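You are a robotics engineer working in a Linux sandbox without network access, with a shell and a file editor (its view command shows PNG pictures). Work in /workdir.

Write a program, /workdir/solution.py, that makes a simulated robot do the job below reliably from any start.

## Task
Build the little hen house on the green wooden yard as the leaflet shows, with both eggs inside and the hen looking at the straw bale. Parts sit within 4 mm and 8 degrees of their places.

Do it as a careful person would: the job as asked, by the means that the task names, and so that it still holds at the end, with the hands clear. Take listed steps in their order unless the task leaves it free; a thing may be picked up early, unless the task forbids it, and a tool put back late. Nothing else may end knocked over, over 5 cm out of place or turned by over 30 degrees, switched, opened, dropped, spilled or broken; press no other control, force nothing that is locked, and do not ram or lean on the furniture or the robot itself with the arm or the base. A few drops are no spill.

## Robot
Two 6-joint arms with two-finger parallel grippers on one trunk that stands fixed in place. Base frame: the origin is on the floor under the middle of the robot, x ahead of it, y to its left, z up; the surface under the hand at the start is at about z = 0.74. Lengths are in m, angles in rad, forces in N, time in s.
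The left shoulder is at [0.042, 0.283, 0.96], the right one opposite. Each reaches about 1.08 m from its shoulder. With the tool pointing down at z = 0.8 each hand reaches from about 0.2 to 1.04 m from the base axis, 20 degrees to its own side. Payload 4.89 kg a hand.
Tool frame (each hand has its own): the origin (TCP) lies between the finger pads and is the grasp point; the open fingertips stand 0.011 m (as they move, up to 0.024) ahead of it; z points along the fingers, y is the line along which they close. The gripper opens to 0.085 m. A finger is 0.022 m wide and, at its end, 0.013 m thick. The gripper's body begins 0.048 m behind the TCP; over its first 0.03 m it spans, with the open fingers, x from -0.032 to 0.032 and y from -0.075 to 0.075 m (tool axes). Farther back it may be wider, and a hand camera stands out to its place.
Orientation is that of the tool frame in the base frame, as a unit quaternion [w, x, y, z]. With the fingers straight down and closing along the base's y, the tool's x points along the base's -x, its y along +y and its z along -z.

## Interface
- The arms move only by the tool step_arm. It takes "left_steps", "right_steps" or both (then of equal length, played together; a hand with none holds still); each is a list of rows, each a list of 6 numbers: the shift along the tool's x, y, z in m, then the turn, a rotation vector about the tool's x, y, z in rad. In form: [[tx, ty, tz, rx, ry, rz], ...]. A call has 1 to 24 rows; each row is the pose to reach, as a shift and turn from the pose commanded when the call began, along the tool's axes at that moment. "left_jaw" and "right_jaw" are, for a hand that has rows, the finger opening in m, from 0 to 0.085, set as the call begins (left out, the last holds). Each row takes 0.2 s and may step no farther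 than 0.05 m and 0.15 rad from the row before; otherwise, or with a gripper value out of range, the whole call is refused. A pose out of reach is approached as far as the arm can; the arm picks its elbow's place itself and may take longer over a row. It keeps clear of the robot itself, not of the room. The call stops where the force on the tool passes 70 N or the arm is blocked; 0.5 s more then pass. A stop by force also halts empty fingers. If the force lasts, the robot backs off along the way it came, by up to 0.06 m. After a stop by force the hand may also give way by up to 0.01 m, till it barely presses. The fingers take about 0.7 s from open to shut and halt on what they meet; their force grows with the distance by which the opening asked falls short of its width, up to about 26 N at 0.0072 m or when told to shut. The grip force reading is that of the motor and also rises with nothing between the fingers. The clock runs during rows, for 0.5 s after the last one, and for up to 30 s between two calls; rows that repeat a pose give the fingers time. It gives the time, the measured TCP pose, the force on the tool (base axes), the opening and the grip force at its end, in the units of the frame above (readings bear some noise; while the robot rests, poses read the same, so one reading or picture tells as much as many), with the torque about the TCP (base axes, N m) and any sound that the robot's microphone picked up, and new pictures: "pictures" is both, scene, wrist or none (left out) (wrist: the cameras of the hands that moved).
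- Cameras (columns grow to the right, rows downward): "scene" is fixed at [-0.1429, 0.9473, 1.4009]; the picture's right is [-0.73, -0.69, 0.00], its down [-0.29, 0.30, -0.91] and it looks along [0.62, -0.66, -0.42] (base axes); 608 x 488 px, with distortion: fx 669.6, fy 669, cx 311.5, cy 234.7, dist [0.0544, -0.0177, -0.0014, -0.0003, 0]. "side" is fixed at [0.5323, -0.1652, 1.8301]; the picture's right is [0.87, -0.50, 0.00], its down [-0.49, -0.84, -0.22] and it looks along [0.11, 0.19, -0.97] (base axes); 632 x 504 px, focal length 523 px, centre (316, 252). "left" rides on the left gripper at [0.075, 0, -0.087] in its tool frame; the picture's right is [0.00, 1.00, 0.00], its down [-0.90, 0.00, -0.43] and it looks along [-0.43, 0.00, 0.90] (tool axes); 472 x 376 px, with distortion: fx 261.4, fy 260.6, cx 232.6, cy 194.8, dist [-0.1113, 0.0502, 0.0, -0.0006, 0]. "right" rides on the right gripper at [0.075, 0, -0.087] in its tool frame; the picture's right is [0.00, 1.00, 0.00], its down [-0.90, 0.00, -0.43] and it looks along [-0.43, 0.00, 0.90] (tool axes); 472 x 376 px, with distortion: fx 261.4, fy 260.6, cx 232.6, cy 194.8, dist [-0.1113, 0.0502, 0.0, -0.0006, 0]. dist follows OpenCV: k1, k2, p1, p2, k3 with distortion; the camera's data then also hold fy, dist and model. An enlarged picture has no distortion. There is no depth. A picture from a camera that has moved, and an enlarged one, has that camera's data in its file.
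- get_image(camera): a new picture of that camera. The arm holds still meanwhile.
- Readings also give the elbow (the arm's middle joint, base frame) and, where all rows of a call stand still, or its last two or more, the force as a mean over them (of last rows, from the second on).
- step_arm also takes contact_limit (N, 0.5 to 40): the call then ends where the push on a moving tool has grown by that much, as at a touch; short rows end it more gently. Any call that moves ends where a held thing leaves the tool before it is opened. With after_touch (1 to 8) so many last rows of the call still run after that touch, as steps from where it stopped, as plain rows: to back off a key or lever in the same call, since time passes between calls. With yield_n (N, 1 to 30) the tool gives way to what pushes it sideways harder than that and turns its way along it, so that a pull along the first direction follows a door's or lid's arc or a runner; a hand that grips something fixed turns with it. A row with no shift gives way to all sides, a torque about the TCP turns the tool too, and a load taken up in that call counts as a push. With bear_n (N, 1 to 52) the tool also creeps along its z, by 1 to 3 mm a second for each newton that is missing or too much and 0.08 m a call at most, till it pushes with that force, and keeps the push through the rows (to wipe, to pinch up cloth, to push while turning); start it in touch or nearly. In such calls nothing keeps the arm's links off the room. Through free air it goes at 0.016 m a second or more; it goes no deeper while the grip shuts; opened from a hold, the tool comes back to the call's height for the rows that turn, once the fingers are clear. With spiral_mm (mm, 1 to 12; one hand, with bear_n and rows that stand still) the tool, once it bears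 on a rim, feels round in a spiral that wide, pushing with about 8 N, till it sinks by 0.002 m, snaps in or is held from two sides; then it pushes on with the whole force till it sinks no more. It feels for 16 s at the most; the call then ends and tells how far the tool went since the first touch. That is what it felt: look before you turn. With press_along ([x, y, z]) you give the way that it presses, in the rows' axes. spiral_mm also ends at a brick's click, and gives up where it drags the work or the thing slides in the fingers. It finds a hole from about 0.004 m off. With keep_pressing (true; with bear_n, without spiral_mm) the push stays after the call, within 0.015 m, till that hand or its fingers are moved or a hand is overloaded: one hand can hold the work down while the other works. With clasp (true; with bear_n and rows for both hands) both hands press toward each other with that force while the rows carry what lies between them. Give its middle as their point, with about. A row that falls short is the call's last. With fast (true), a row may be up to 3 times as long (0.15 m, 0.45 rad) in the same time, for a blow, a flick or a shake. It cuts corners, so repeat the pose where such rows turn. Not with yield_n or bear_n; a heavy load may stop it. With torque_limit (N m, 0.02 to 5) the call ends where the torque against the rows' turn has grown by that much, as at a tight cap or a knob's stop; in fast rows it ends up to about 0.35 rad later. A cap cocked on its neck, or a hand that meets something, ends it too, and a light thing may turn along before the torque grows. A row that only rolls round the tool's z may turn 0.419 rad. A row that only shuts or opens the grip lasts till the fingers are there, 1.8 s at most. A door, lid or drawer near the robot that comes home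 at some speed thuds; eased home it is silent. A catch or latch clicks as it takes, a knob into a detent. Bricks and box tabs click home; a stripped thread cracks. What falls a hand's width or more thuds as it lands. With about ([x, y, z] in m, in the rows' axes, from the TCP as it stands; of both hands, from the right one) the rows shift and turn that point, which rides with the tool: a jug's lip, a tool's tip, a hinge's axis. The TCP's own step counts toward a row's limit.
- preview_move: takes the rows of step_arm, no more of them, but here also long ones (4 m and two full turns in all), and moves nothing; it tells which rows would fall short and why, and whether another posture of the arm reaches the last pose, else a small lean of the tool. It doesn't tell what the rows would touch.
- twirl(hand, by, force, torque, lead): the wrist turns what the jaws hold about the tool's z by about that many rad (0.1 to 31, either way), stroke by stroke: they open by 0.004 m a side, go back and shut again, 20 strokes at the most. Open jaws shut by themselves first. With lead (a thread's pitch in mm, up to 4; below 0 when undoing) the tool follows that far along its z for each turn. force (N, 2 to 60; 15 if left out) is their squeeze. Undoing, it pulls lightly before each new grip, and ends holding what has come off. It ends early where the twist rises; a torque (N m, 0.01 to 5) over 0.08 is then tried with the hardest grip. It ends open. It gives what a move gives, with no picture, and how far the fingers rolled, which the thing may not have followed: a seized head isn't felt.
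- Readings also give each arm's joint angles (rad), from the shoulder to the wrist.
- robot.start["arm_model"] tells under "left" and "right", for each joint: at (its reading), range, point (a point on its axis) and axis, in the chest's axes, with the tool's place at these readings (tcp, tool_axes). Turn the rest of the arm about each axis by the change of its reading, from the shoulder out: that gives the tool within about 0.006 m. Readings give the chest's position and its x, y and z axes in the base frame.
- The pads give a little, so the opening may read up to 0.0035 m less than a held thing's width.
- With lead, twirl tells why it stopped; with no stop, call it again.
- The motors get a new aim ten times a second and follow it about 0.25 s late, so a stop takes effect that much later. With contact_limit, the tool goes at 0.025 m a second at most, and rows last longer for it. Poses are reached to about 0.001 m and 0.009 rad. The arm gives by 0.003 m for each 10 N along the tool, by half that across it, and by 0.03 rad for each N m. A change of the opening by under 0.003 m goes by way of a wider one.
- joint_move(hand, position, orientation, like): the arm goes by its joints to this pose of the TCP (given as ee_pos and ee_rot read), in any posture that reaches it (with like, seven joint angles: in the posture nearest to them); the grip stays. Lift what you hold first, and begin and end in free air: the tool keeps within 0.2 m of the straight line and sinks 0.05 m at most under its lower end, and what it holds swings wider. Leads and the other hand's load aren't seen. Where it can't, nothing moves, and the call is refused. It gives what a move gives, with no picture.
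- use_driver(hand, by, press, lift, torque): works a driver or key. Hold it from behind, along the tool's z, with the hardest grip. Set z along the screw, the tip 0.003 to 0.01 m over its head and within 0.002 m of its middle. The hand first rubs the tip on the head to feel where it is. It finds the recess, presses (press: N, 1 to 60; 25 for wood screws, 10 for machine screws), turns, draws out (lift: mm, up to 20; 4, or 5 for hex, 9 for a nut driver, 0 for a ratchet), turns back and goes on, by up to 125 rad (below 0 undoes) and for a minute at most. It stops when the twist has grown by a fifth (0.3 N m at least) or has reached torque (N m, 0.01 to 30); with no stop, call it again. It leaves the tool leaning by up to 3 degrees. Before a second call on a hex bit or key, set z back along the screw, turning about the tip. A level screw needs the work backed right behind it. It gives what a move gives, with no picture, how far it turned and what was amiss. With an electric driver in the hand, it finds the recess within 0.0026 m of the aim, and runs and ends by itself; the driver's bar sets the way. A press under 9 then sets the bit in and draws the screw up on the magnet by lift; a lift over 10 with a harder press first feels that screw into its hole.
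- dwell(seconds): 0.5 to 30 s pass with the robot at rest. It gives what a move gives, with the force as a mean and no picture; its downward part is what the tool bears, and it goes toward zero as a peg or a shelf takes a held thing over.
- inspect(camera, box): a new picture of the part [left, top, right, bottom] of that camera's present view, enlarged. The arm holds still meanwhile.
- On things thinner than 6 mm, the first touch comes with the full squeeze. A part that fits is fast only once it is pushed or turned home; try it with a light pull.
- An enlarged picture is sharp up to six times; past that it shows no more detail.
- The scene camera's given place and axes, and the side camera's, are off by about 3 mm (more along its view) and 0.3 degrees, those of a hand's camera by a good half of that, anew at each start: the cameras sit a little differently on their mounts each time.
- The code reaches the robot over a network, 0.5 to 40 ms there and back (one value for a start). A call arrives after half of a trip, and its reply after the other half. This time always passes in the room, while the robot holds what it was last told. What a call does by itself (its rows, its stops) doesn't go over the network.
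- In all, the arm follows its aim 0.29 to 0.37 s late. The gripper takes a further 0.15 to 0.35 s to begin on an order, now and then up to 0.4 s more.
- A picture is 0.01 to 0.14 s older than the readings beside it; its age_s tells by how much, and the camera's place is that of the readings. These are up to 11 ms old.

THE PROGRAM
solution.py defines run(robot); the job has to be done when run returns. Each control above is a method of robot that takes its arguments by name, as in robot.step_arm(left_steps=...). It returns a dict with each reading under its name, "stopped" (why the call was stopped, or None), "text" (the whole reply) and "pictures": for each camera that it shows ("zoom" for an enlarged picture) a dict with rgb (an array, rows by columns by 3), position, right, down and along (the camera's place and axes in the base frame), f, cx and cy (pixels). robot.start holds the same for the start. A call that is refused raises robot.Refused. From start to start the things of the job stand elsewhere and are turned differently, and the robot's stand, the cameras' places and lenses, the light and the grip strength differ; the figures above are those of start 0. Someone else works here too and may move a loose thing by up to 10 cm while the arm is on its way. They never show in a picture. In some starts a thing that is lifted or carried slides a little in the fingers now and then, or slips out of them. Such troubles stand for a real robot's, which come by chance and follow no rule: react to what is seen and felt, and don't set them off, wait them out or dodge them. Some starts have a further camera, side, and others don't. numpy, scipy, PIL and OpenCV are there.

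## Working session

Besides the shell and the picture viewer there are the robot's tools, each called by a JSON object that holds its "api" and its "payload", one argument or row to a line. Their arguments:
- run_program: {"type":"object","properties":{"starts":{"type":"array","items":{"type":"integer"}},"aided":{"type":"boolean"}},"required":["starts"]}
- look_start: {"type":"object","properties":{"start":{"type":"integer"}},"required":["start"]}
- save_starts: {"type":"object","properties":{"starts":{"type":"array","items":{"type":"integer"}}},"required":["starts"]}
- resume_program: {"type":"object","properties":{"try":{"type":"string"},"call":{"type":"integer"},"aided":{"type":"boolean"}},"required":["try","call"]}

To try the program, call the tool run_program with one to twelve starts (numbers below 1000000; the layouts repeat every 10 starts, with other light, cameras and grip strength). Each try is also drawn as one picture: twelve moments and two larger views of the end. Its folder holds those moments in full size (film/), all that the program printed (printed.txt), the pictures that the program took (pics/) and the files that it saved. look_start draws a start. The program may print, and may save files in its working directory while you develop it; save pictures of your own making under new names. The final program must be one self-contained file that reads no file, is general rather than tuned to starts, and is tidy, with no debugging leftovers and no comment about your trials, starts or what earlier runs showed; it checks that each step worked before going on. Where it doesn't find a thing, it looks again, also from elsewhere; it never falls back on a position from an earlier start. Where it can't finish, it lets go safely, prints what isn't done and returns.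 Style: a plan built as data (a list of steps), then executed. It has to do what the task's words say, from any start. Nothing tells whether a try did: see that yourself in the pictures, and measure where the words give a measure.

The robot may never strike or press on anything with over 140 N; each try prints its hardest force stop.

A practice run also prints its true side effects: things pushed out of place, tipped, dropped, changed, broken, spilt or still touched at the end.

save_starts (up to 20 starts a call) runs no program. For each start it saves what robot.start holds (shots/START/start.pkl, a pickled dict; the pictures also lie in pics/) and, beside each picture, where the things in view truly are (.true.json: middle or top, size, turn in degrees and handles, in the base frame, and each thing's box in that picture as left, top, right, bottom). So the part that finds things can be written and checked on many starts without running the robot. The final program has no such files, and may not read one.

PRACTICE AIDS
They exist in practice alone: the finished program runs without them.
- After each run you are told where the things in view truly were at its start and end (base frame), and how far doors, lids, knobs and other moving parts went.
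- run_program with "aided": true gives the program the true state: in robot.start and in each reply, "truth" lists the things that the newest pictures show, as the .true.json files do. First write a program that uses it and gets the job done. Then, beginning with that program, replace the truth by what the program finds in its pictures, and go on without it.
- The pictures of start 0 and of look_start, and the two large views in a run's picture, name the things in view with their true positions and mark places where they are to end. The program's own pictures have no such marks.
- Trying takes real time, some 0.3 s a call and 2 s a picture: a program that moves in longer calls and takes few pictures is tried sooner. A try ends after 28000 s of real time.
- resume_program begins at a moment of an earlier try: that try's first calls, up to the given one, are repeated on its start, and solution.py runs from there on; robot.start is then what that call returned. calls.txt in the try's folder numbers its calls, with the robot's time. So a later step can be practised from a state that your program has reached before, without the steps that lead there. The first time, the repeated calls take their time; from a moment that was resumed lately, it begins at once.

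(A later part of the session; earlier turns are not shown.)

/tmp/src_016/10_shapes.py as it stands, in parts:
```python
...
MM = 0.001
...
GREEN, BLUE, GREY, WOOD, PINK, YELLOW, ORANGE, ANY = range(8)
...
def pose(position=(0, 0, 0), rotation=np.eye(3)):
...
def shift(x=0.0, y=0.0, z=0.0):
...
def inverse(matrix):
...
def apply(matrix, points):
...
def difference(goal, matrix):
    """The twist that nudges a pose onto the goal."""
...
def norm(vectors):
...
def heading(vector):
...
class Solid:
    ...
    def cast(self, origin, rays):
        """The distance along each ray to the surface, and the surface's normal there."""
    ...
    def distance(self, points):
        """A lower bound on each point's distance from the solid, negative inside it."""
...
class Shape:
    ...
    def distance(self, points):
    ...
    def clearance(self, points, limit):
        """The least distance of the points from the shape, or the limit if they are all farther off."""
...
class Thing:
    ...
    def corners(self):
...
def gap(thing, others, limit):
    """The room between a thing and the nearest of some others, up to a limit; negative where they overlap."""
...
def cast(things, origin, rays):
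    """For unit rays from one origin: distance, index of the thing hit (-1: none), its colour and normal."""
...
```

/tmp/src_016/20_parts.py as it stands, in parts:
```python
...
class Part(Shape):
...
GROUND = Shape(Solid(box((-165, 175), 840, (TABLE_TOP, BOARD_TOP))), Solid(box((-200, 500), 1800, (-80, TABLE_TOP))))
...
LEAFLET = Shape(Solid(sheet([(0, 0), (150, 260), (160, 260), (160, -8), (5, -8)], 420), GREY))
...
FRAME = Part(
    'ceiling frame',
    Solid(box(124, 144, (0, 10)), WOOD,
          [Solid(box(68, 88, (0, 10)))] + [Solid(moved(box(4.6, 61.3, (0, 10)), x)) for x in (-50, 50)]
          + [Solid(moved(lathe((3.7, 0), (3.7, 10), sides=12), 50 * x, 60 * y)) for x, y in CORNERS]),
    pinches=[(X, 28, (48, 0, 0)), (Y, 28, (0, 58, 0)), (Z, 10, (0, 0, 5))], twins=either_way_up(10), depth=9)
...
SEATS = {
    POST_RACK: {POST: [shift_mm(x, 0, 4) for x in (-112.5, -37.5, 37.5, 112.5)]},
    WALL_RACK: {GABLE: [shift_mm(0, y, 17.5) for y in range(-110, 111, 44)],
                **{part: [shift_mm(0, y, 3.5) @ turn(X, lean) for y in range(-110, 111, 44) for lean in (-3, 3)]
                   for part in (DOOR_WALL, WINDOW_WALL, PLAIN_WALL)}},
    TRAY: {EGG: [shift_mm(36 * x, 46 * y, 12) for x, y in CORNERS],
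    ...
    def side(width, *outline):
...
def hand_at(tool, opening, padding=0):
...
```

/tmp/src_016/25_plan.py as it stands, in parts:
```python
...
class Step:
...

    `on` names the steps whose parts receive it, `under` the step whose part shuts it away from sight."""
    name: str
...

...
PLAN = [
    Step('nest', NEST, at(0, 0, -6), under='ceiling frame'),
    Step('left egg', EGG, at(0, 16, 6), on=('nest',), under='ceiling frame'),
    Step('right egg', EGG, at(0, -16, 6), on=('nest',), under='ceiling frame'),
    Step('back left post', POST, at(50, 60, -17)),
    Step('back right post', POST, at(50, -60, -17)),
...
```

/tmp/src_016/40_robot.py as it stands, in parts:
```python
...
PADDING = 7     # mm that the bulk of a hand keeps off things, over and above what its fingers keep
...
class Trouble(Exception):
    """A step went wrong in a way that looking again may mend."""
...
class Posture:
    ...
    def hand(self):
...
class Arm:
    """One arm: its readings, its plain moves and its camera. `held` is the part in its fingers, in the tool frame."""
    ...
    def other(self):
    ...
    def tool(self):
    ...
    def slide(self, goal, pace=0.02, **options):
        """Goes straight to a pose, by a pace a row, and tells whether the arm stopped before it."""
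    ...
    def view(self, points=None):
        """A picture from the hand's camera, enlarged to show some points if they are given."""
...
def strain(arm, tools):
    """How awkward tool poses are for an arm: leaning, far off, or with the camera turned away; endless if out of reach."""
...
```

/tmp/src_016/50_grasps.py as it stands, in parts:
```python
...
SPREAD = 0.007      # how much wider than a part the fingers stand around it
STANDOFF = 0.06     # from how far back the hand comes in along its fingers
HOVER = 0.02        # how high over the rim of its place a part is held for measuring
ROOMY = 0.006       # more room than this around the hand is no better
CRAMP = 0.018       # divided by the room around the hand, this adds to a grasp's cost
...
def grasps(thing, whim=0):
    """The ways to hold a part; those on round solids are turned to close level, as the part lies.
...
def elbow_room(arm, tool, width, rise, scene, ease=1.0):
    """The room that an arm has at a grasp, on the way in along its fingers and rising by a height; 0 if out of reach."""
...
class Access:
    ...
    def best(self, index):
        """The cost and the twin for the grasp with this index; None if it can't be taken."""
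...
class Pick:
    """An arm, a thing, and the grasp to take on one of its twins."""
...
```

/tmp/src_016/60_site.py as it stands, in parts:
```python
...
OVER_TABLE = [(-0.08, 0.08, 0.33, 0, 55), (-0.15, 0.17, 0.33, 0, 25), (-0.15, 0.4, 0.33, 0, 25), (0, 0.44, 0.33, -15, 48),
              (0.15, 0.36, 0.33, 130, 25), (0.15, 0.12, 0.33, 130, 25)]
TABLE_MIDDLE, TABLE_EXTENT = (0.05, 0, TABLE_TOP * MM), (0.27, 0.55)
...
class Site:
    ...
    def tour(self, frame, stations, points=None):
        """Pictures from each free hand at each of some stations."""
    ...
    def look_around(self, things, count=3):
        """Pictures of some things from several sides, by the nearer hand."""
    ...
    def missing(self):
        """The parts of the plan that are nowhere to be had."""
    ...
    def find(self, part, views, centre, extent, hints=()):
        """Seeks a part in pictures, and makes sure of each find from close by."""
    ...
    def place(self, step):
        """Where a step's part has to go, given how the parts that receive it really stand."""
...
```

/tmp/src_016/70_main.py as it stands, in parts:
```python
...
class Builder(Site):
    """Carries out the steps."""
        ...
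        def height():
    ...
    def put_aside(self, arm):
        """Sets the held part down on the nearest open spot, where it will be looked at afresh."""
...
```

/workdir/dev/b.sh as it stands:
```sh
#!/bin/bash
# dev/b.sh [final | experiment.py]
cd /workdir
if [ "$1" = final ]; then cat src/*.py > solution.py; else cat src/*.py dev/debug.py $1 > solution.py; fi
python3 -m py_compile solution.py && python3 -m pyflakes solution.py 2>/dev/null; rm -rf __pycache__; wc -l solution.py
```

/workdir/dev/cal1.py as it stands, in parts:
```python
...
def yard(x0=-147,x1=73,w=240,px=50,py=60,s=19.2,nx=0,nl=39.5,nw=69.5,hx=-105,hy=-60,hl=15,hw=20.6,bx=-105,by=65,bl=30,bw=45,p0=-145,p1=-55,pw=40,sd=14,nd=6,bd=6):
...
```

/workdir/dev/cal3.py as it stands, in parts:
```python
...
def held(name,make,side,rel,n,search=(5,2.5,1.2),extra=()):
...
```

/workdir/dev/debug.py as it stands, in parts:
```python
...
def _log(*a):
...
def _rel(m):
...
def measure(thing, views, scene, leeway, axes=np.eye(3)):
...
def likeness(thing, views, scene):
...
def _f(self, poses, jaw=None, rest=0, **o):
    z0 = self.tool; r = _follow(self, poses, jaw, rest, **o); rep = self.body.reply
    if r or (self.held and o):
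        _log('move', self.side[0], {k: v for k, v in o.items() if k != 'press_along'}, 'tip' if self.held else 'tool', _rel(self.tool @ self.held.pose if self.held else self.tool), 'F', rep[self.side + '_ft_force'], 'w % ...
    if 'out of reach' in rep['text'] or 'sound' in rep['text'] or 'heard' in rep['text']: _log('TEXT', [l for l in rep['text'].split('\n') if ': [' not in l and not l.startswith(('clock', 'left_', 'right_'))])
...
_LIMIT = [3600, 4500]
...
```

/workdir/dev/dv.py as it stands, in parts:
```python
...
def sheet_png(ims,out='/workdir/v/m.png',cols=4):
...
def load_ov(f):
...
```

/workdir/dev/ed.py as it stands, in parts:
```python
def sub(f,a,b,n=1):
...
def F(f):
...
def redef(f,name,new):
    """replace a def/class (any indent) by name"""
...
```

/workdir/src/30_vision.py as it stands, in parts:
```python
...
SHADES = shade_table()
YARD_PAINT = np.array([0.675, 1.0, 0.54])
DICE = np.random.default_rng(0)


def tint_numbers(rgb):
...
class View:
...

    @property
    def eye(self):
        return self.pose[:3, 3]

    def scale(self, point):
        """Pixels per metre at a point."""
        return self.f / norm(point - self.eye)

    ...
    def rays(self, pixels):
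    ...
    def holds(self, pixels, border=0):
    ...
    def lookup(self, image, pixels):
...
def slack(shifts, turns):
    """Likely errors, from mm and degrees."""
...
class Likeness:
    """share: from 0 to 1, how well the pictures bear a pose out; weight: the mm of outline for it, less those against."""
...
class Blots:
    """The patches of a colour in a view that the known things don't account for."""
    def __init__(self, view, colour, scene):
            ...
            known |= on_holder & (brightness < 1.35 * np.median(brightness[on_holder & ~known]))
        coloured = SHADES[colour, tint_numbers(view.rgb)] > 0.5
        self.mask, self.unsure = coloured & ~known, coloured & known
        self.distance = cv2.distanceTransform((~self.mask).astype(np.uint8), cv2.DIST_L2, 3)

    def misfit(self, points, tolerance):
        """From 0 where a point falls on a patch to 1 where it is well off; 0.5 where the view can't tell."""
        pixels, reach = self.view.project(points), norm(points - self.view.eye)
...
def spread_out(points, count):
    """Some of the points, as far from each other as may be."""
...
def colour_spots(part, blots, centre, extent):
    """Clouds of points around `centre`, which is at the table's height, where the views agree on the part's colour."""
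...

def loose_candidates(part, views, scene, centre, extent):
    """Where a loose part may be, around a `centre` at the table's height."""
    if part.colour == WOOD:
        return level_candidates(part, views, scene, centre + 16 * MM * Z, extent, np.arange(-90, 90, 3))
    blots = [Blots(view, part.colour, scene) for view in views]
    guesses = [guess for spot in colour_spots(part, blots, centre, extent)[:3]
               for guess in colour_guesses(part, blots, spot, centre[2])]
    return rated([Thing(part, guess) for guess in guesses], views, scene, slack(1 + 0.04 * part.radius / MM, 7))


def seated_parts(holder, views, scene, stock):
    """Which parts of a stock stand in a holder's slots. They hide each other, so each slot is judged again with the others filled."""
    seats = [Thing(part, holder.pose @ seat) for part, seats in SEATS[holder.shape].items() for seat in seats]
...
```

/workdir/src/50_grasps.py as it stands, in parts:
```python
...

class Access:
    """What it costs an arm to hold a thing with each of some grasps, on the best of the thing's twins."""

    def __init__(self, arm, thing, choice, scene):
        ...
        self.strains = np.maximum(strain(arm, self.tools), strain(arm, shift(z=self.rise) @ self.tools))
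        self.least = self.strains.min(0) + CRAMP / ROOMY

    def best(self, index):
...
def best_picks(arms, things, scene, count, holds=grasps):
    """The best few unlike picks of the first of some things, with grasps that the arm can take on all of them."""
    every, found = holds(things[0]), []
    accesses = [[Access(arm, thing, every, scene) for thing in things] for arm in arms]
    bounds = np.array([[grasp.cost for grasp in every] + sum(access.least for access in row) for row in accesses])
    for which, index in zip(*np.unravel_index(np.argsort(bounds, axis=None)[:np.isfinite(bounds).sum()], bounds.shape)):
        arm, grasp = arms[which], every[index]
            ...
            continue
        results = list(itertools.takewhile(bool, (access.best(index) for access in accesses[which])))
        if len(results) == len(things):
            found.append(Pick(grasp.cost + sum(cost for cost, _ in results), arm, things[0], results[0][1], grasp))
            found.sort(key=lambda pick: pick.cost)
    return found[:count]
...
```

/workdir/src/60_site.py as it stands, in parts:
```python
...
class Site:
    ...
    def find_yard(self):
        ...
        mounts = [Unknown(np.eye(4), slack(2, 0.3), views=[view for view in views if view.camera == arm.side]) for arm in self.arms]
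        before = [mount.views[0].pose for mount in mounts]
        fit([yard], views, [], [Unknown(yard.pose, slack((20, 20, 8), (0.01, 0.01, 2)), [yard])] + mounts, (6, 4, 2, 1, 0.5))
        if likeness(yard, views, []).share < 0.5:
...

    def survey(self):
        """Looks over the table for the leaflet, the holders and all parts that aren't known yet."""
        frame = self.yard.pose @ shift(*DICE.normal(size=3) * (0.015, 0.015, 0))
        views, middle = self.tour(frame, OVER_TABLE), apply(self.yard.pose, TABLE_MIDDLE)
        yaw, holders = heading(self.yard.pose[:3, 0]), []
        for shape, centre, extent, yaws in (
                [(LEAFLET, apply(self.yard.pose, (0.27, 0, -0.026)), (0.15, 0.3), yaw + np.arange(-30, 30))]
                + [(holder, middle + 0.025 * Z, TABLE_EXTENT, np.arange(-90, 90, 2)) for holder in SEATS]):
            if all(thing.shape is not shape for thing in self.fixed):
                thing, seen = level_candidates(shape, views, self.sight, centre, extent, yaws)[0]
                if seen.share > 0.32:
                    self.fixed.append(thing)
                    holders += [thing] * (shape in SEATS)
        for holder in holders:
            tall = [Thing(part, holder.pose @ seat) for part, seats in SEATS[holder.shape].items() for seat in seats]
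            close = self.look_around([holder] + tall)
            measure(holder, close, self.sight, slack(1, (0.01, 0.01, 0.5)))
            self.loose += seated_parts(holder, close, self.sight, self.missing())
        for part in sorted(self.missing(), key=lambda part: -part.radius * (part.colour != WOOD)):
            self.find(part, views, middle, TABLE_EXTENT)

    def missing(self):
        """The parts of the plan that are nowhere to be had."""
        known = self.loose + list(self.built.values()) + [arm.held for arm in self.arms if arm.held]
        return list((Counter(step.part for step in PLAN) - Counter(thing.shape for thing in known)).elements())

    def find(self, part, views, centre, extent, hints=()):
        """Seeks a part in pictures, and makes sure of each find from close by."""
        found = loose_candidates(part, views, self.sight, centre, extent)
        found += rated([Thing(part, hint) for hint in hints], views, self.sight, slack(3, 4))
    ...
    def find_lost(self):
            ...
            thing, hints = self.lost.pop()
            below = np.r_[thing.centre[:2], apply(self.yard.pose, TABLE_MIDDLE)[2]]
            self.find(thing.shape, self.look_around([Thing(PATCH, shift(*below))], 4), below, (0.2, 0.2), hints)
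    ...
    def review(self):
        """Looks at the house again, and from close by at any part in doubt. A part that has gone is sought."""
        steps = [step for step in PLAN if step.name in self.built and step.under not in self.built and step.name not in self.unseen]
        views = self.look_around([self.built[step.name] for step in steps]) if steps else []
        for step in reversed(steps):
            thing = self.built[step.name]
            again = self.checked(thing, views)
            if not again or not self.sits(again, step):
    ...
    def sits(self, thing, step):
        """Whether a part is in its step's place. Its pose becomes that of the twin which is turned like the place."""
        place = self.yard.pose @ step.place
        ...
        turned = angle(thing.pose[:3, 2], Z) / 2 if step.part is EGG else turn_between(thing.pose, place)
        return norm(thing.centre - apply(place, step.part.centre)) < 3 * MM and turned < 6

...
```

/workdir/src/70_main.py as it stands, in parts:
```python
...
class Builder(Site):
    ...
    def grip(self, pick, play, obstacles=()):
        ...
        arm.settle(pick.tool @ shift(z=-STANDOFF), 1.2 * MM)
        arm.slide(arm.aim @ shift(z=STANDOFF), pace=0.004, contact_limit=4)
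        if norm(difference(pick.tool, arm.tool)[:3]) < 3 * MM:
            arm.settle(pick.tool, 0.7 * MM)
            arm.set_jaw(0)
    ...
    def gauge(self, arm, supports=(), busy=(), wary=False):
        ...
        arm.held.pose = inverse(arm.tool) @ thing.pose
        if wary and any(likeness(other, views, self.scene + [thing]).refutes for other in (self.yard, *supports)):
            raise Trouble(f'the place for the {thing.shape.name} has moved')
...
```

```bash
cd /workdir && python3 - <<'E'
exec(open('dev/ed.py').read())
redef('60','survey','''
    def survey(self):
        """Looks over the table for the leaflet, the holders and all parts that aren't known yet."""
        frame = self.yard.pose @ shift(*DICE.normal(size=3) * (0.015, 0.015, 0))
        views, known = self.tour(frame, OVER_TABLE), [thing.shape for thing in self.fixed]
        if LEAFLET not in known:
            centre, yaws = apply(self.yard.pose, (0.27, 0, -0.026)), heading(self.yard.pose[:3, 0]) + np.arange(-30, 30)
            leaflet, seen = level_candidates(LEAFLET, views, self.sight, centre, (0.15, 0.3), yaws)[0]
            self.fixed += [leaflet] * bool(seen.share > 0.32)
        for shape in SEATS:
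            if shape not in known:
                self.find_holder(shape, views)
        for part in sorted(self.missing(), key=lambda part: -part.radius * (part.colour != WOOD)):
            self.find(part, views, self.table, TABLE_EXTENT)

    def find_holder(self, shape, views):
        """Seeks a holder in pictures, then looks from close by what stands in it."""
        found = level_candidates(shape, views, self.sight, self.table + 0.025 * Z, TABLE_EXTENT, np.arange(-90, 90, 2))
        others = [thing for thing in self.fixed if thing.shape is not GROUND]
        for holder in [thing for thing, seen in found if seen.share > 0.2 and gap(thing, others, MM) > -3 * MM]:
            tall = [Thing(part, holder.pose @ seat) for part, seats in SEATS[shape].items() for seat in seats]
            close = self.look_around([holder] + tall)
            measure(holder, close, self.sight, slack(1, (0.01, 0.01, 0.5)))
            parts = seated_parts(holder, close, self.sight + [holder], self.missing())
            if parts or likeness(holder, close, self.sight).share > 0.6:
                self.fixed.append(holder)
                self.loose += parts
                return
''')
sub('60','''    @property
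    def to_do(self):''','''    @property
    def table(self):
        """The middle of the table's top."""
        return apply(self.yard.pose, TABLE_MIDDLE)

    @property
    def to_do(self):''')
sub('60',"below = np.r_[thing.centre[:2], apply(self.yard.pose, TABLE_MIDDLE)[2]]","below = np.r_[thing.centre[:2], self.table[2]]")
sub('60','''        steps = [step for step in PLAN if step.name in self.built and step.under not in self.built and step.name not in self.unseen]
        views = self.look_around([self.built[step.name] for step in steps]) if steps else []
        for step in reversed(steps):
            thing = self.built[step.name]
''','''        views = self.look_around(list(self.built.values())) if self.built else []
        for step in reversed(PLAN):
            if step.name not in self.built or step.under in self.built or step.name in self.unseen:
                continue
            thing = self.built[step.name]
''')
sub('60','''        return norm(thing.centre - apply(place, step.part.centre)) < 3 * MM and turned < 6''',
'''        off = thing.centre - apply(place, step.part.centre)
        return norm(off * (1, 1, 1 if off[2] > 0 else 0.5)) < 3 * MM and turned < 6''')
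sub('60','''"""Whether a part is in its step's place. Its pose becomes that of the twin which is turned like the place."""''',
'''"""Whether a part is in its step's place; since it can't sink into that, seeming too low counts for less.

        Its pose becomes that of the twin which is turned like the place."""''')
s=open(F('25')).read()
import re
s=s.replace("`under` the step whose part shuts it away from sight","`under` the step whose part shuts it in")
s=re.sub(r"(Step\('[a-z ]*(?:post|wall)', .*)\),\n", r"\1, under='ceiling frame'),\n", s)
s=re.sub(r"(Step\('(?:ceiling frame|[a-z]* gable)', .*)\),\n", r"\1, under='roof'),\n", s)
open(F('25'),'w').write(s)
sub('70','''        arm.slide(arm.aim @ shift(z=STANDOFF), pace=0.004, contact_limit=4)
        if norm(difference(pick.tool, arm.tool)[:3]) < 3 * MM:
''','''        touched = arm.slide(arm.aim @ shift(z=STANDOFF), pace=0.004, contact_limit=4)
        if norm(difference(pick.tool, arm.tool)[:3]) < (3 if touched else 6) * MM:
''')
sub('70',"if wary and any(likeness(other, views, self.scene + [thing]).refutes for other in (self.yard, *supports)):",
"if wary and any(likeness(other, views, self.scene + [thing]).weight < -60 for other in (self.yard, *supports)):")
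sub('60','''        before = [mount.views[0].pose for mount in mounts]
''','''        if not all(mount.views for mount in mounts):
            raise Trouble("a hand can't get near the yard")
        before = [mount.views[0].pose for mount in mounts]
''')
sub('dev/debug.py',"""    if r or (self.held and o):
""","""    if o.get('contact_limit') == 4 and not r: _log('reach', self.side[0], 'off aim', difference(self.aim, self.tool)[:3] @ self.tool[:3, :3] / MM)
    if r or (self.held and o):
""")
E
sed -n 18,42p src/25_plan.py; grep -h "like " runs/016*/log.txt | awk '{w=$NF; if (w<-10) print}' | sort | uniq -c | sort -k5 | head -30
```

```text
    return shift_mm(x, y, z) @ turn(Z, yaw)


# The yard's frame has its origin on the yard under the middle of the house; the path leads to the front along -x.
POSTS = ('back left post', 'back right post', 'front left post', 'front right post')
PLAN = [
    Step('nest', NEST, at(0, 0, -6), under='ceiling frame'),
    Step('left egg', EGG, at(0, 16, 6), on=('nest',), under='ceiling frame'),
    Step('right egg', EGG, at(0, -16, 6), on=('nest',), under='ceiling frame'),
    Step('back left post', POST, at(50, 60, -17), under='ceiling frame'),
    Step('back right post', POST, at(50, -60, -17), under='ceiling frame'),
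    Step('front left post', POST, at(-50, 60, -17), under='ceiling frame'),
    Step('front right post', POST, at(-50, -60, -17), under='ceiling frame'),
    Step('back wall', PLAIN_WALL, at(50, 0, 0, yaw=90), on=POSTS[:2], under='ceiling frame'),
    Step('left wall', WINDOW_WALL, at(0, 60, 0), on=POSTS[::2], under='ceiling frame'),
    Step('right wall', WINDOW_WALL, at(0, -60, 0), on=POSTS[1::2], under='ceiling frame'),
    Step('front wall', DOOR_WALL, at(-50, 0, 0, yaw=90), on=POSTS[2:], under='ceiling frame'),
    Step('ceiling frame', FRAME, at(0, 0, 81), on=POSTS, under='roof'),
    Step('back gable', GABLE, at(50, 0, 91, yaw=90), on=('ceiling frame',), under='roof'),
    Step('front gable', GABLE, at(-50, 0, 91, yaw=90), on=('ceiling frame',), under='roof'),
    Step('roof', ROOF, at(0, 0, 141), on=('back gable', 'front gable')),
    Step('straw bale', BALE, at(-105, 65, -8)),
    Step('hen', HEN, at(-105, -60, -12, yaw=90)),
    Step('weather vane', VANE, at(0, 0, 172.5, yaw=-90), on=('roof',)),
]
      1 1352/ 256  like post 0.05 -11
      1 1352/ 256  like post 0.14 -18
```

```bash
cd /workdir && OMP_NUM_THREADS=1 python3 -m cProfile -s cumtime dev/t11.py 016_start51 bale hen 2>&1 | head -48 | cut -c1-170
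```

```text
straw bale       l cost 83(25) w 44 tip [-3.  0. 19.] lean 14> 128 cam  125 -> lean 15>  -0 cam   -0 room 6.0 4.8 ways [27, 41, 31] cpu 91+2
hen              r cost 129(46) w 14 tip [-16.   0.  43.] lean 59> -90 cam   90 -> lean 60>  90 cam  -90 room 6.0 5.6 ways [25, 57, 23] cpu 87+2
         32893153 function calls (32876869 primitive calls) in 190.009 seconds

   Ordered by: cumulative time

   ncalls  tottime  percall  cumtime  percall filename:lineno(function)
    524/1    0.021    0.000  190.052  190.052 {built-in method builtins.exec}
        1    0.002    0.002  190.052  190.052 t11.py:1(<module>)
   110/93    0.000    0.000  186.899    2.010 {built-in method builtins.next}
        4    0.002    0.001  183.903   45.976 t11.py:11(<genexpr>)
        2    0.189    0.095  183.901   91.950 50_grasps.py:143(best_picks)
     8175    0.049    0.000  176.152    0.022 50_grasps.py:154(<genexpr>)
     5134    0.450    0.000  176.103    0.034 50_grasps.py:117(best)
     6335    1.010    0.000  162.102    0.026 50_grasps.py:94(elbow_room)
    22150    0.349    0.000  107.948    0.005 40_robot.py:84(room)
    31630    8.356    0.000   89.057    0.003 10_shapes.py:201(gap)
    21831    0.504    0.000   53.371    0.002 40_robot.py:128(posture)
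   102215    1.950    0.000   39.900    0.000 10_shapes.py:171(clearance)
    22360    2.198    0.000   37.574    0.002 40_robot.py:69(__init__)
   517775   30.038    0.000   30.445    0.000 10_shapes.py:181(within)
    44974    4.494    0.000   29.805    0.001 40_robot.py:96(link_room)
  1179213   25.471    0.000   25.956    0.000 10_shapes.py:61(apply)
  2820298   21.297    0.000   21.297    0.000 {method 'reduce' of 'numpy.ufunc' objects}
    22464    4.057    0.000   20.137    0.001 40_robot.py:52(forward)
     2048    0.041    0.000   16.184    0.008 {built-in method builtins.all}
2014/2006    0.044    0.000   14.293    0.007 functools.py:1009(__get__)
   613225    1.144    0.000   14.191    0.000 10_shapes.py:196(corners)
    79783    4.784    0.000   13.968    0.000 numeric.py:1556(cross)
     1986    0.037    0.000   13.811    0.007 50_grasps.py:21(fits)
    11264    0.162    0.000   13.737    0.001 50_grasps.py:26(<genexpr>)
   505350    1.804    0.000   13.231    0.000 10_shapes.py:80(norm)
    22081    5.040    0.000   12.504    0.001 40_robot.py:29(angles)
  1123030    1.806    0.000   12.019    0.000 {method 'min' of 'numpy.ndarray' objects}
   146181    6.317    0.000   11.375    0.000 function_base.py:26(linspace)
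   505350    6.448    0.000   11.247    0.000 _linalg.py:2623(norm)
   261966    2.960    0.000   10.289    0.000 numeric.py:1482(moveaxis)
  1123270    0.925    0.000   10.218    0.000 _methods.py:45(_amin)
   645658    1.993    0.000    9.171    0.000 fromnumeric.py:2589(all)
   645837    3.187    0.000    7.181    0.000 fromnumeric.py:89(_wrapreduction_any_all)
        2    0.000    0.000    6.490    3.245 50_grasps.py:63(grasps)
        2    0.018    0.009    6.490    3.245 50_grasps.py:55(grasp_stock)
    24505    1.405    0.000    6.471    0.000 50_grasps.py:29(pinch_grasps)
   463733    0.771    0.000    6.034    0.000 10_shapes.py:192(centre)
    97905    0.834    0.000    5.969    0.000 fromnumeric.py:2241(clip)
   523957    4.002    0.000    5.802    0.000 numeric.py:1420(normalize_axis_tuple)
   103460    0.531    0.000    5.280    0.000 fromnumeric.py:51(_wrapfunc)
   218243    1.972    0.000    5.253    0.000 10_shapes.py:26(pose)
```

```bash
cd /workdir && python3 - <<'E'
exec(open('dev/ed.py').read())
sub('50','''class Access:
''','''def blocked(tools, opening, scene):
    """A quick first test for many tool poses: whether any of a few points of the hand lies inside a thing."""
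    wire = hand_at(np.eye(4), opening, PADDING).shape.wire
    probes = spread_out(wire[wire[:, 2] > -0.12], 120)
    points = (tools[:, None, :3, 3] + probes @ tools[:, :3, :3].transpose(0, 2, 1)).reshape(-1, 3)
    inside = np.zeros(len(points), bool)
    for thing in scene:
        near = np.flatnonzero((points[:, 2] < thing.corners[:, 2].max()) & ~inside)
        near = near[np.all((points[near] > thing.corners.min(0)) & (points[near] < thing.corners.max(0)), axis=1)]
        inside[near] = thing.shape.distance(apply(inverse(thing.pose), points[near])) < 0
    return inside.reshape(-1, len(probes)).any(1)


class Access:
''')
sub('50','''        self.least = self.strains.min(0) + CRAMP / ROOMY
''','''        widths = np.array([round(grasp.width / MM) for grasp in choice]) * MM
        for width in np.unique(widths):
            some = np.isfinite(self.strains) & (widths == width)
            self.strains[some] += np.where(blocked(self.tools[some], width + SPREAD, self.others), np.inf, 0)
        self.least = self.strains.min(0) + CRAMP / ROOMY
''')
sub('50','''        results = list(itertools.takewhile(bool, (access.best(index) for access in accesses[which])))
        if len(results) == len(things):
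            found.append(Pick(grasp.cost + sum(cost for cost, _ in results), arm, things[0], results[0][1], grasp))
''','''        results = list(itertools.takewhile(bool, (access.best(index) for access in reversed(accesses[which]))))
        if len(results) == len(things):
            found.append(Pick(grasp.cost + sum(cost for cost, _ in results), arm, things[0], results[-1][1], grasp))
''')
sub('50','''    every, found = holds(things[0]), []
''','''    every, found = holds(things[0]), []
    if not every:
        return []
''')
E
(OMP_NUM_THREADS=1 python3 dev/t11.py 016_start66 > /tmp/a.txt 2>&1 &) ; OMP_NUM_THREADS=1 python3 dev/t11.py 016_start51 egg frame bale hen vane; sleep 20; cat /tmp/a.txt
```

```text
left egg         r cost 100(44) w 25 tip [-0. -0. 11.] lean  1> -53 cam -150 -> lean  0>  43 cam -151 room 3.6 2.5 ways [18, 24, 25] cpu 5+1
right egg        r cost 99(44) w 25 tip [ 0. -0. 11.] lean  1> -80 cam  -90 -> lean  0>  43 cam  -90 room 3.7 2.5 ways [19, 24, 24] cpu 6+1
ceiling frame    l cost 99(51) w 28 tip [48. -0.  4.] lean  0>  -5 cam  153 -> lean  0>  43 cam   90 room 2.9 6.0 ways [14, 21, 16] cpu 16+1
straw bale       l cost 83(24) w 44 tip [-3.  0. 11.] lean 14> 128 cam  125 -> lean 15>  -0 cam   -0 room 6.0 4.6 ways [27, 41, 31] cpu 36+1
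hen              r cost 129(46) w 14 tip [-16.   0.  43.] lean 59> -90 cam   90 -> lean 60>  90 cam  -90 room 6.0 5.6 ways [25, 57, 23] cpu 11+1
weather vane     l cost 90(36) w 3 tip [-0.  0. 11.] lean  0> 138 cam   32 -> lean  0>  43 cam   90 room 6.0 6.0 ways [28, 18, 16] cpu 3+0
```

```bash
cd /workdir && sleep 25; cat /tmp/a.txt;  OMP_NUM_THREADS=1 python3 -m cProfile -s cumtime dev/t11.py 016_start51 bale frame 2>&1 | grep "grasps.py\|cost" | head -14 | cut -c1-170
```

```text
ceiling frame    l cost 99(51) w 28 tip [48. -0.  4.] lean  0>  -5 cam  153 -> lean  0>  43 cam   90 room 2.9 6.0 ways [14, 21, 16] cpu 14+1
straw bale       l cost 83(24) w 44 tip [-3.  0. 11.] lean 14> 128 cam  125 -> lean 15>  -0 cam   -0 room 6.0 4.6 ways [27, 41, 31] cpu 34+2
        2    0.019    0.010   49.210   24.605 50_grasps.py:160(best_picks)
        8    0.231    0.029   30.578    3.822 50_grasps.py:123(__init__)
       20   21.600    1.080   28.952    1.448 50_grasps.py:107(blocked)
      484    0.002    0.000    9.916    0.020 50_grasps.py:173(<genexpr>)
      273    0.016    0.000    9.913    0.036 50_grasps.py:134(best)
      324    0.041    0.000    9.265    0.029 50_grasps.py:94(elbow_room)
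        2    0.000    0.000    8.695    4.348 50_grasps.py:63(grasps)
        2    0.023    0.012    8.695    4.347 50_grasps.py:55(grasp_stock)
    27326    2.123    0.000    8.672    0.000 50_grasps.py:29(pinch_grasps)
      139    0.002    0.000    1.087    0.008 50_grasps.py:21(fits)
      834    0.009    0.000    1.083    0.001 50_grasps.py:26(<genexpr>)
    40980    0.259    0.000    0.272    0.000 50_grasps.py:52(<genexpr>)
```

```bash
cd /workdir && python3 - <<'E'
exec(open('dev/ed.py').read())
redef('50','blocked','''
@functools.cache
def feelers(hand):
    return spread_out(hand.wire[hand.wire[:, 2] > -0.12], 150)


def blocked(hand, scene):
    """A quick first test: whether any of a few points of a hand lies inside a thing."""
    points = apply(hand.pose, feelers(hand.shape))
    return any(thing.shape.clearance(apply(inverse(thing.pose), points), MM) < 0 for thing in scene)
''')
redef('50','Access','''
class Access:
    """What it costs an arm to hold a thing with each of some grasps, on the best of the thing's twins."""

    def __init__(self, arm, thing, choice, scene):
        self.arm, self.thing, self.grasps = arm, thing, choice
        self.others, self.rise = [other for other in scene if other is not thing], thing.shape.depth + HOVER
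        self.near = sorted(self.others, key=lambda other: other.shape.distance(apply(inverse(other.pose), [thing.centre]))[0])[:12]
        self.tools = (thing.pose @ np.array(thing.shape.twins))[:, None] @ np.array([grasp.tool for grasp in choice])
        self.strains = np.maximum(strain(arm, self.tools), strain(arm, shift(z=self.rise) @ self.tools))
        self.least = self.strains.min(0) + CRAMP / ROOMY

    def best(self, index):
        """The cost and the twin for the grasp with this index; None if it can't be taken."""
        grasp, least, twin = self.grasps[index], np.inf, None
        for option in np.argsort(self.strains[:, index]):
            tool, cost = self.tools[option, index], self.strains[option, index]
            if cost + CRAMP / ROOMY >= least - 1:
                break
            if not blocked(hand_at(tool, grasp.width + SPREAD, PADDING), self.near) and grasp.fits:
                room = elbow_room(self.arm, tool, grasp.width, self.rise, self.others)
                if room and cost + CRAMP / room < least:
                    least, twin = cost + CRAMP / room, self.thing.shape.twins[option]
        return None if twin is None else (least, twin)
''')
E
cat /tmp/a.txt; OMP_NUM_THREADS=1 python3 dev/t11.py 016_start51 egg frame bale hen vane
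```

```text
nest             l cost 88(29) w 68 tip [-1.  0. 13.] lean  8> -80 cam  150 -> lean 15>   0 cam -180 room 6.0 3.8 ways [25, 24, 19] cpu 15+1
left egg         r cost 94(44) w 25 tip [-0. -0. 11.] lean  0> 133 cam -150 -> lean  0> 117 cam -150 room 3.9 2.5 ways [15, 24, 24] cpu 7+1
right egg        r cost 93(44) w 25 tip [-0. -0. 11.] lean  0>  87 cam  -90 -> lean  0> 117 cam  -90 room 4.0 2.5 ways [19, 23, 23] cpu 5+1
back left post   l cost 65(21) w 18 tip [ 0.  0. 54.] lean  0>-135 cam  180 -> lean  0> 117 cam -180 room 6.0 6.0 ways [15, 19, 17] cpu 5+1
back right post  l cost 70(21) w 18 tip [ 0.  0. 54.] lean  0>-123 cam  179 -> lean  0> 117 cam -180 room 6.0 6.0 ways [17, 22, 20] cpu 4+1
front left post  l cost 61(21) w 18 tip [ 0.  0. 54.] lean  0>-156 cam  180 -> lean  0> 117 cam -180 room 6.0 6.0 ways [13, 19, 15] cpu 4+1
front right post l cost 61(21) w 18 tip [ 0.  0. 54.] lean  0> 159 cam -180 -> lean  0> 117 cam -180 room 6.0 6.0 ways [12, 22, 19] cpu 5+1
back wall        r cost 69(18) w 4 tip [ 0.  0. 50.] lean  2>  87 cam -180 -> lean  0> 117 cam  -90 room 6.0 6.0 ways [17, 20, 23] cpu 9+1
left wall        r cost 68(18) w 4 tip [ 0.  0. 50.] lean  3>  91 cam -180 -> lean  0> 117 cam -180 room 6.0 6.0 ways [16, 18, 24] cpu 5+1
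right wall       r cost 65(18) w 4 tip [ 0.  0. 50.] lean  2>  91 cam -180 -> lean  0> 117 cam -180 room 6.0 6.0 ways [15, 16, 20] cpu 3+1
front wall       r cost 70(23) w 4 tip [ 0.  0. 56.] lean  2>  90 cam -180 -> lean  0> 117 cam  -90 room 6.0 6.0 ways [16, 20, 22] cpu 4+1
ceiling frame    l cost 91(45) w 28 tip [48. -0.  2.] lean  0>-172 cam  107 -> lean  0> 117 cam   90 room 1.7 6.0 ways [17, 22, 15] cpu 15+1
back gable       r cost 68(17) w 4 tip [-0.  0. 21.] lean  0> -75 cam -180 -> lean  0> 117 cam  -90 room 6.0 6.0 ways [20, 24, 20] cpu 3+1
front gable      r cost 60(12) w 4 tip [-0.  0.  5.] lean  0> -86 cam -180 -> lean  0> 117 cam  -90 room 5.6 5.2 ways [19, 28, 19] cpu 1+1
roof             l cost 69(21) w 16 tip [0. 0. 2.] lean  3>-164 cam  106 -> lean  0> 117 cam -180 room 6.0 6.0 ways [16, 26, 14] cpu 4+1
straw bale       r cost 79(24) w 44 tip [-3.  0. 11.] lean 15> 162 cam  163 -> lean 15>   0 cam    0 room 6.0 4.6 ways [16, 51, 34] cpu 35+1
hen              r cost 121(42) w 14 tip [-15.   0.  36.] lean 59> -90 cam  -90 -> lean 60>  90 cam   90 room 4.4 5.2 ways [22, 53, 23] cpu 11+1
weather vane NO DIRECT PICK 4s
left egg         r cost 100(44) w 25 tip [-0. -0. 11.] lean  1> -53 cam -150 -> lean  0>  43 cam -151 room 3.6 2.5 ways [18, 24, 25] cpu 4+1
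right egg        r cost 99(44) w 25 tip [ 0. -0. 11.] lean  1> -80 cam  -90 -> lean  0>  43 cam  -90 room 3.7 2.5 ways [19, 24, 24] cpu 4+1
ceiling frame    l cost 99(51) w 28 tip [48. -0.  4.] lean  0>  -5 cam  153 -> lean  0>  43 cam   90 room 2.9 6.0 ways [14, 21, 16] cpu 10+1
straw bale       l cost 83(25) w 44 tip [-3.  0. 19.] lean 14> 128 cam  125 -> lean 15>  -0 cam   -0 room 6.0 4.8 ways [27, 41, 31] cpu 13+1
hen              r cost 129(46) w 14 tip [-16.   0.  43.] lean 59> -90 cam   90 -> lean 60>  90 cam  -90 room 6.0 5.6 ways [25, 57, 23] cpu 11+1
weather vane     l cost 90(36) w 3 tip [-0.  0. 11.] lean  0> 138 cam   32 -> lean  0>  43 cam   90 room 6.0 6.0 ways [28, 18, 16] cpu 2+1
```

```bash
cd /workdir && cat > dev/t14.py <<'E'
exec(open('/workdir/dev/dv.py').read())
ims=[]
for D in sorted(glob.glob('/workdir/runs/01[36]_*')):
    f=sorted(glob.glob(D+'/ov/*r_ceiling_frame.pkl'))
    if len(f)<2: continue
    th,scene,views=load_ov(f[1])
    F_,T_=[],[]
    for v in views:
        px=DICE.uniform((0,0),v.size-1,(6000,2)); d,o,c,n=cast(th+scene+v.hands,v.eye,v.rays(px)); rgb=v.lookup(v.rgb,px)
        g=[k+1 for k,t in enumerate(scene) if t.shape is GROUND][0]
        F_.append(rgb[(o==0)&(n[:,2]>.9)]); T_.append(rgb[(o==g)&(SHADES[WOOD,tint_numbers(rgb)]+SHADES[ORANGE,tint_numbers(rgb)]>.5)])
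    def st(a):
        a=np.vstack(a); t=a.sum(1)+.03; q=lambda x:np.percentile(x,[10,50,90]).round(3)
        return '%s %s %s'%(q((a[:,0]-a[:,1])/t),q(((a[:,0]+a[:,1])/2-a[:,2])/t),q(t).round(2))
    np.set_printoptions(precision=3)
    print(D[-2:],st(F_),'|',st(T_)); ims.append((np.clip(views[0].rgb,0,1)*255).astype(np.uint8)[::2,::2])
sheet_png(ims,cols=7)
E
python3 dev/t14.py
```

```text
41 [0.053 0.065 0.078] [0.069 0.091 0.111] [1.57 1.98 2.17] | [0.075 0.091 0.105] [0.098 0.119 0.134] [0.98 1.39 1.83]
42 [0.054 0.066 0.078] [0.065 0.091 0.114] [1.68 2.11 2.39] | [0.078 0.092 0.105] [0.103 0.12  0.138] [0.99 1.5  1.96]
44 [0.049 0.064 0.075] [0.078 0.095 0.117] [1.82 2.23 2.52] | [0.074 0.088 0.101] [0.097 0.118 0.135] [0.98 1.43 1.78]
46 [0.056 0.068 0.081] [0.082 0.101 0.123] [1.5  1.92 2.37] | [0.078 0.092 0.105] [0.107 0.123 0.141] [0.91 1.4  1.92]
48 [0.05  0.064 0.077] [0.073 0.094 0.118] [1.7  2.23 2.44] | [0.073 0.089 0.104] [0.101 0.121 0.139] [1.05 1.5  1.96]
50 [0.055 0.066 0.077] [0.073 0.094 0.115] [1.55 2.01 2.28] | [0.074 0.09  0.104] [0.098 0.121 0.137] [0.95 1.36 1.85]
51 [0.054 0.068 0.079] [0.078 0.094 0.114] [1.74 2.34 2.58] | [0.076 0.091 0.105] [0.1   0.119 0.134] [1.1  1.62 2.17]
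52 [0.032 0.063 0.078] [0.071 0.094 0.116] [1.72 2.5  2.7 ] | [0.073 0.087 0.101] [0.1   0.118 0.132] [1.17 1.78 2.19]
53 [0.058 0.069 0.082] [0.079 0.097 0.12 ] [1.54 1.93 2.42] | [0.079 0.094 0.108] [0.105 0.121 0.141] [0.98 1.44 1.97]
55 [0.025 0.056 0.074] [0.06  0.09  0.113] [2.07 2.5  2.75] | [0.07  0.084 0.101] [0.094 0.12  0.137] [1.15 1.75 2.24]
57 [0.053 0.066 0.077] [0.083 0.098 0.119] [1.82 2.22 2.42] | [0.071 0.088 0.104] [0.096 0.121 0.136] [1.13 1.54 2.1 ]
59 [0.055 0.068 0.082] [0.074 0.098 0.122] [1.48 1.81 2.31] | [0.077 0.092 0.106] [0.103 0.119 0.135] [0.83 1.34 1.92]
64 [0.054 0.066 0.078] [0.077 0.095 0.118] [1.66 2.09 2.38] | [0.079 0.092 0.105] [0.103 0.123 0.139] [0.87 1.34 1.76]
66 [0.056 0.067 0.079] [0.077 0.097 0.119] [1.65 1.95 2.34] | [0.078 0.093 0.106] [0.107 0.123 0.14 ] [0.94 1.42 1.86]
```

View /workdir/v/m.png

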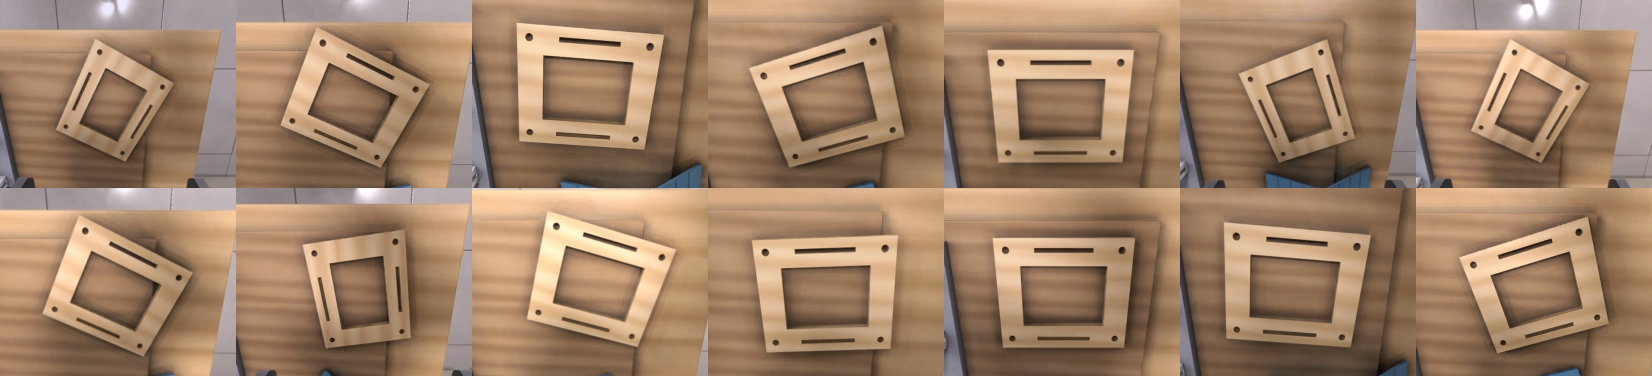

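```bash
cd /workdir && python3 - <<'E'
exec(open('dev/ed.py').read())
sub('30','''        coloured = SHADES[colour, tint_numbers(view.rgb)] > 0.5
''','''        coloured = SHADES[colour, tint_numbers(view.rgb)] > 0.5
        if colour == WOOD:
            smooth = cv2.GaussianBlur(view.rgb, (0, 0), 2)
            coloured &= smooth @ (1.5, -0.5, -1) < PALE_WOOD * smooth.sum(2)
            coloured = cv2.morphologyEx(coloured.astype(np.uint8), cv2.MORPH_OPEN, np.ones((7, 7))) > 0
''')
sub('30','''YARD_PAINT = np.array([0.675, 1.0, 0.54])
''','''YARD_PAINT = np.array([0.675, 1.0, 0.54])
PALE_WOOD = 0.183   # the two shares of a tint add up to less than this on the kit's wood, and to more on the table's
''')
redef('30','loose_candidates','''
def loose_candidates(part, views, scene, centre, extent):
    """Where a loose part may be, around a `centre` at the table's height."""
    if part.colour == WOOD:
        lying = level_candidates(part, views, scene, centre + 16 * MM * Z, extent, np.arange(-90, 90, 3))
        if lying[0][1].share > 0.5:
            return lying
    blots = [Blots(view, part.colour, scene) for view in views]
    guesses = [guess for spot in colour_spots(part, blots, centre, extent)[:3]
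               for guess in colour_guesses(part, blots, spot, centre[2])]
    return rated([Thing(part, guess) for guess in guesses], views, scene, slack(1 + 0.04 * part.radius / MM, 7))
''')
E
cat > dev/t15.py <<'E'
exec(open('/workdir/dev/dv.py').read())
cv2.setNumThreads(1); ims=[]
level_candidates=lambda *a:[(None,Likeness(0,0))]
for D in sorted(glob.glob('/workdir/runs/016_*'))[int(sys.argv[1])::2]:
    for k,f in enumerate(sorted(glob.glob(D+'/ov/*r_ceiling_frame.pkl'))[:2]):
        th,scene,views=load_ov(f); t0=time.process_time()
        c=np.r_[th[0].centre[:2]+.02,.74]
        r=loose_candidates(FRAME,views,scene,c,(.2,.2) if k==0 else (.125,.125))
        print(D[-2:],len(views),[(round(l.weight),round(float(l.share),2),round(norm(t.centre-th[0].centre)/MM)) for t,l in r[:4]],'%.0fs'%(time.process_time()-t0))
        if k: v=views[1]; ims.append((np.clip(v.rgb,0,1)*255*(0.4+0.6*Blots(v,WOOD,scene).mask[...,None])).astype(np.uint8))
if sys.argv[1]=='0': sheet_png(ims)
E
(python3 dev/t15.py 1 > /tmp/a.txt 2>&1 &); python3 dev/t15.py 0; sleep 8; cat /tmp/a.txt
```

```text
51 12 [(3224, 0.74, 0), (569, 0.43, 21), (-191, 0.24, 124), (-223, 0.22, 127)] 9s
51 3 [(1352, 0.65, 0), (-328, 0.24, 33), (-451, 0.21, 37), (-487, 0.21, 9)] 3s
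53 12 [(3216, 0.75, 0), (-244, 0.31, 16), (-297, 0.05, 168), (-300, 0.13, 124)] 9s
53 3 [(1381, 0.65, 0), (6, 0.29, 179), (-134, 0.07, 171), (-383, 0.06, 127)] 4s
57 12 [(3365, 0.75, 0), (424, 0.4, 15), (-31, 0.34, 45), (-293, 0.2, 212)] 10s
57 3 [(1351, 0.65, 0), (-157, 0.22, 143), (-253, 0.16, 145), (-349, 0.14, 123)] 8s
64 12 [(3593, 0.77, 0), (3546, 0.76, 0), (137, 0.36, 13), (102, 0.37, 16)] 10s
64 3 [(1648, 0.71, 0), (864, 0.54, 1), (-243, 0.1, 130), (-320, 0.13, 92)] 8s
52 12 [(2902, 0.72, 0), (979, 0.48, 16), (-224, 0.16, 213), (-261, 0.12, 128)] 9s
52 3 [(1278, 0.63, 0), (-459, 0.12, 93), (-504, 0.15, 79), (-507, 0.08, 76)] 5s
55 12 [(3124, 0.73, 0), (-92, 0.33, 14), (-280, 0.21, 207), (-306, 0.2, 198)] 7s
55 3 [(1261, 0.65, 0), (-128, 0.02, 147), (-329, 0.04, 138), (-584, 0.07, 93)] 6s
59 12 [(3645, 0.77, 0), (-231, 0.3, 56), (-269, 0.18, 147), (-276, 0.17, 153)] 9s
59 3 [(1396, 0.65, 0), (89, 0.5, 169), (-37, 0.08, 191), (-53, 0.18, 186)] 6s
66 12 [(3336, 0.76, 0), (-310, 0.17, 241), (-355, 0.13, 238), (-370, 0.25, 56)] 10s
66 3 [(1471, 0.69, 0), (-111, 0.18, 205), (-322, 0.14, 131), (-368, 0.14, 121)] 5s
```

View /workdir/v/m.png

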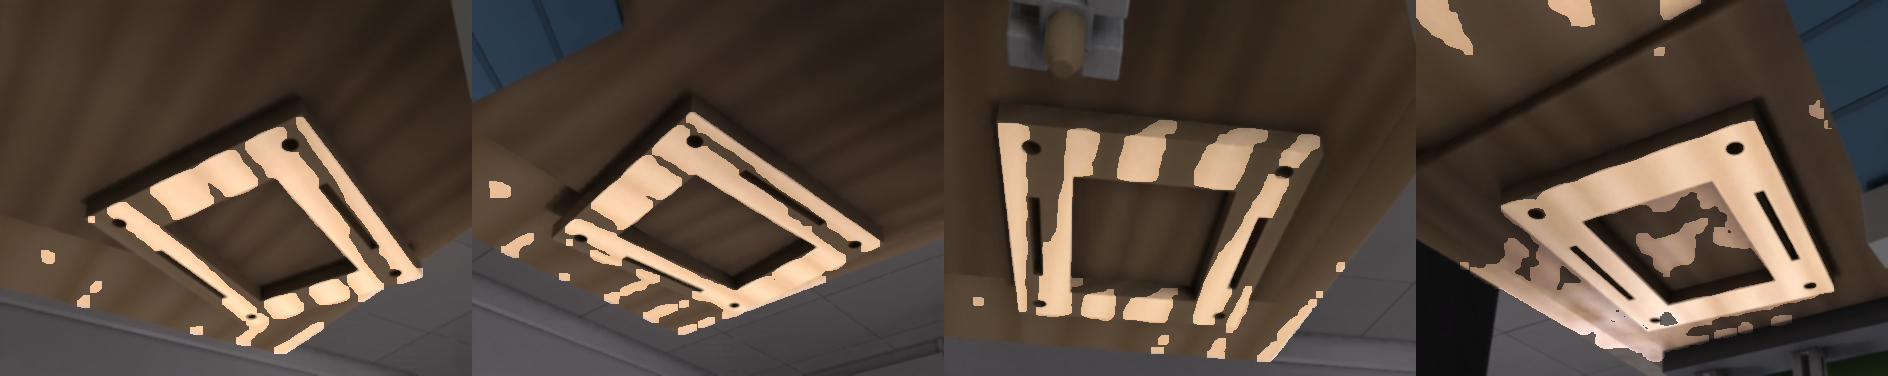

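```bash
cd /workdir && cat > dev/e6.py <<'E'
_START = int(os.getcwd().split('start')[-1]); _RNG = np.random.default_rng(_START); _LIMIT[:] = 5200, 6600
_SETS = [['nest', 'back gable', 'hen'], ['left egg', 'ceiling frame', 'weather vane'], ['back left post', 'roof', 'straw bale'],
         ['right egg', 'front wall', 'front gable'], ['front right post', 'left wall', 'hen']]
_TODROP = set(globals().get('DROPS') or _SETS[_START % 5]); _ARMED = [None]; _STEP = [None]
_b2 = Builder.build
def _b3(self, step):
    _STEP[0] = step
    if self.troubles[step] >= 6:
        _log('DEV SKIP', step.name); print('DEV SKIP', step.name)
        self.built[step.name] = Thing(step.part, self.place(step)); self.unseen.add(step.name)
        for a in self.arms:
            if a.held: self.put_aside(a)
        return
    return _b2(self, step)
Builder.build = _b3
_g2 = Builder.grip
def _g3(self, pick, *a):
    _g2(self, pick, *a)
    if _STEP[0].name in _TODROP: _TODROP.remove(_STEP[0].name); _ARMED[0] = [pick.arm.aim[2, 3] + _RNG.uniform(0.04, 0.14), int(_RNG.integers(5, 11))]
Builder.grip = _g3
_f2 = Arm.follow
def _f3(self, poses, jaw=None, rest=0, **o):
    if _ARMED[0] and self.held:
        for i, p in enumerate(poses):
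            _ARMED[0][1] -= not o
            if p[2, 3] > _ARMED[0][0] or _ARMED[0][1] < 0:
                _ARMED[0] = None
                if i: _f2(self, poses[:i], **o)
                _log('DEV DROP', self.held.shape.name, _rel(self.tool @ self.held.pose)); print('DEV DROP', self.held.shape.name)
                _f2(self, poses[i:i + 4], jaw=self.width + 0.008); _f2(self, [self.aim], jaw=0, rest=1)
                self.body.reply['stopped'] = 'the held thing left the tool'
                return True
    return _f2(self, poses, jaw, rest, **o)
Arm.follow = _f3
E
dev/b.sh dev/e6.py
```

```text
2146 solution.py
```

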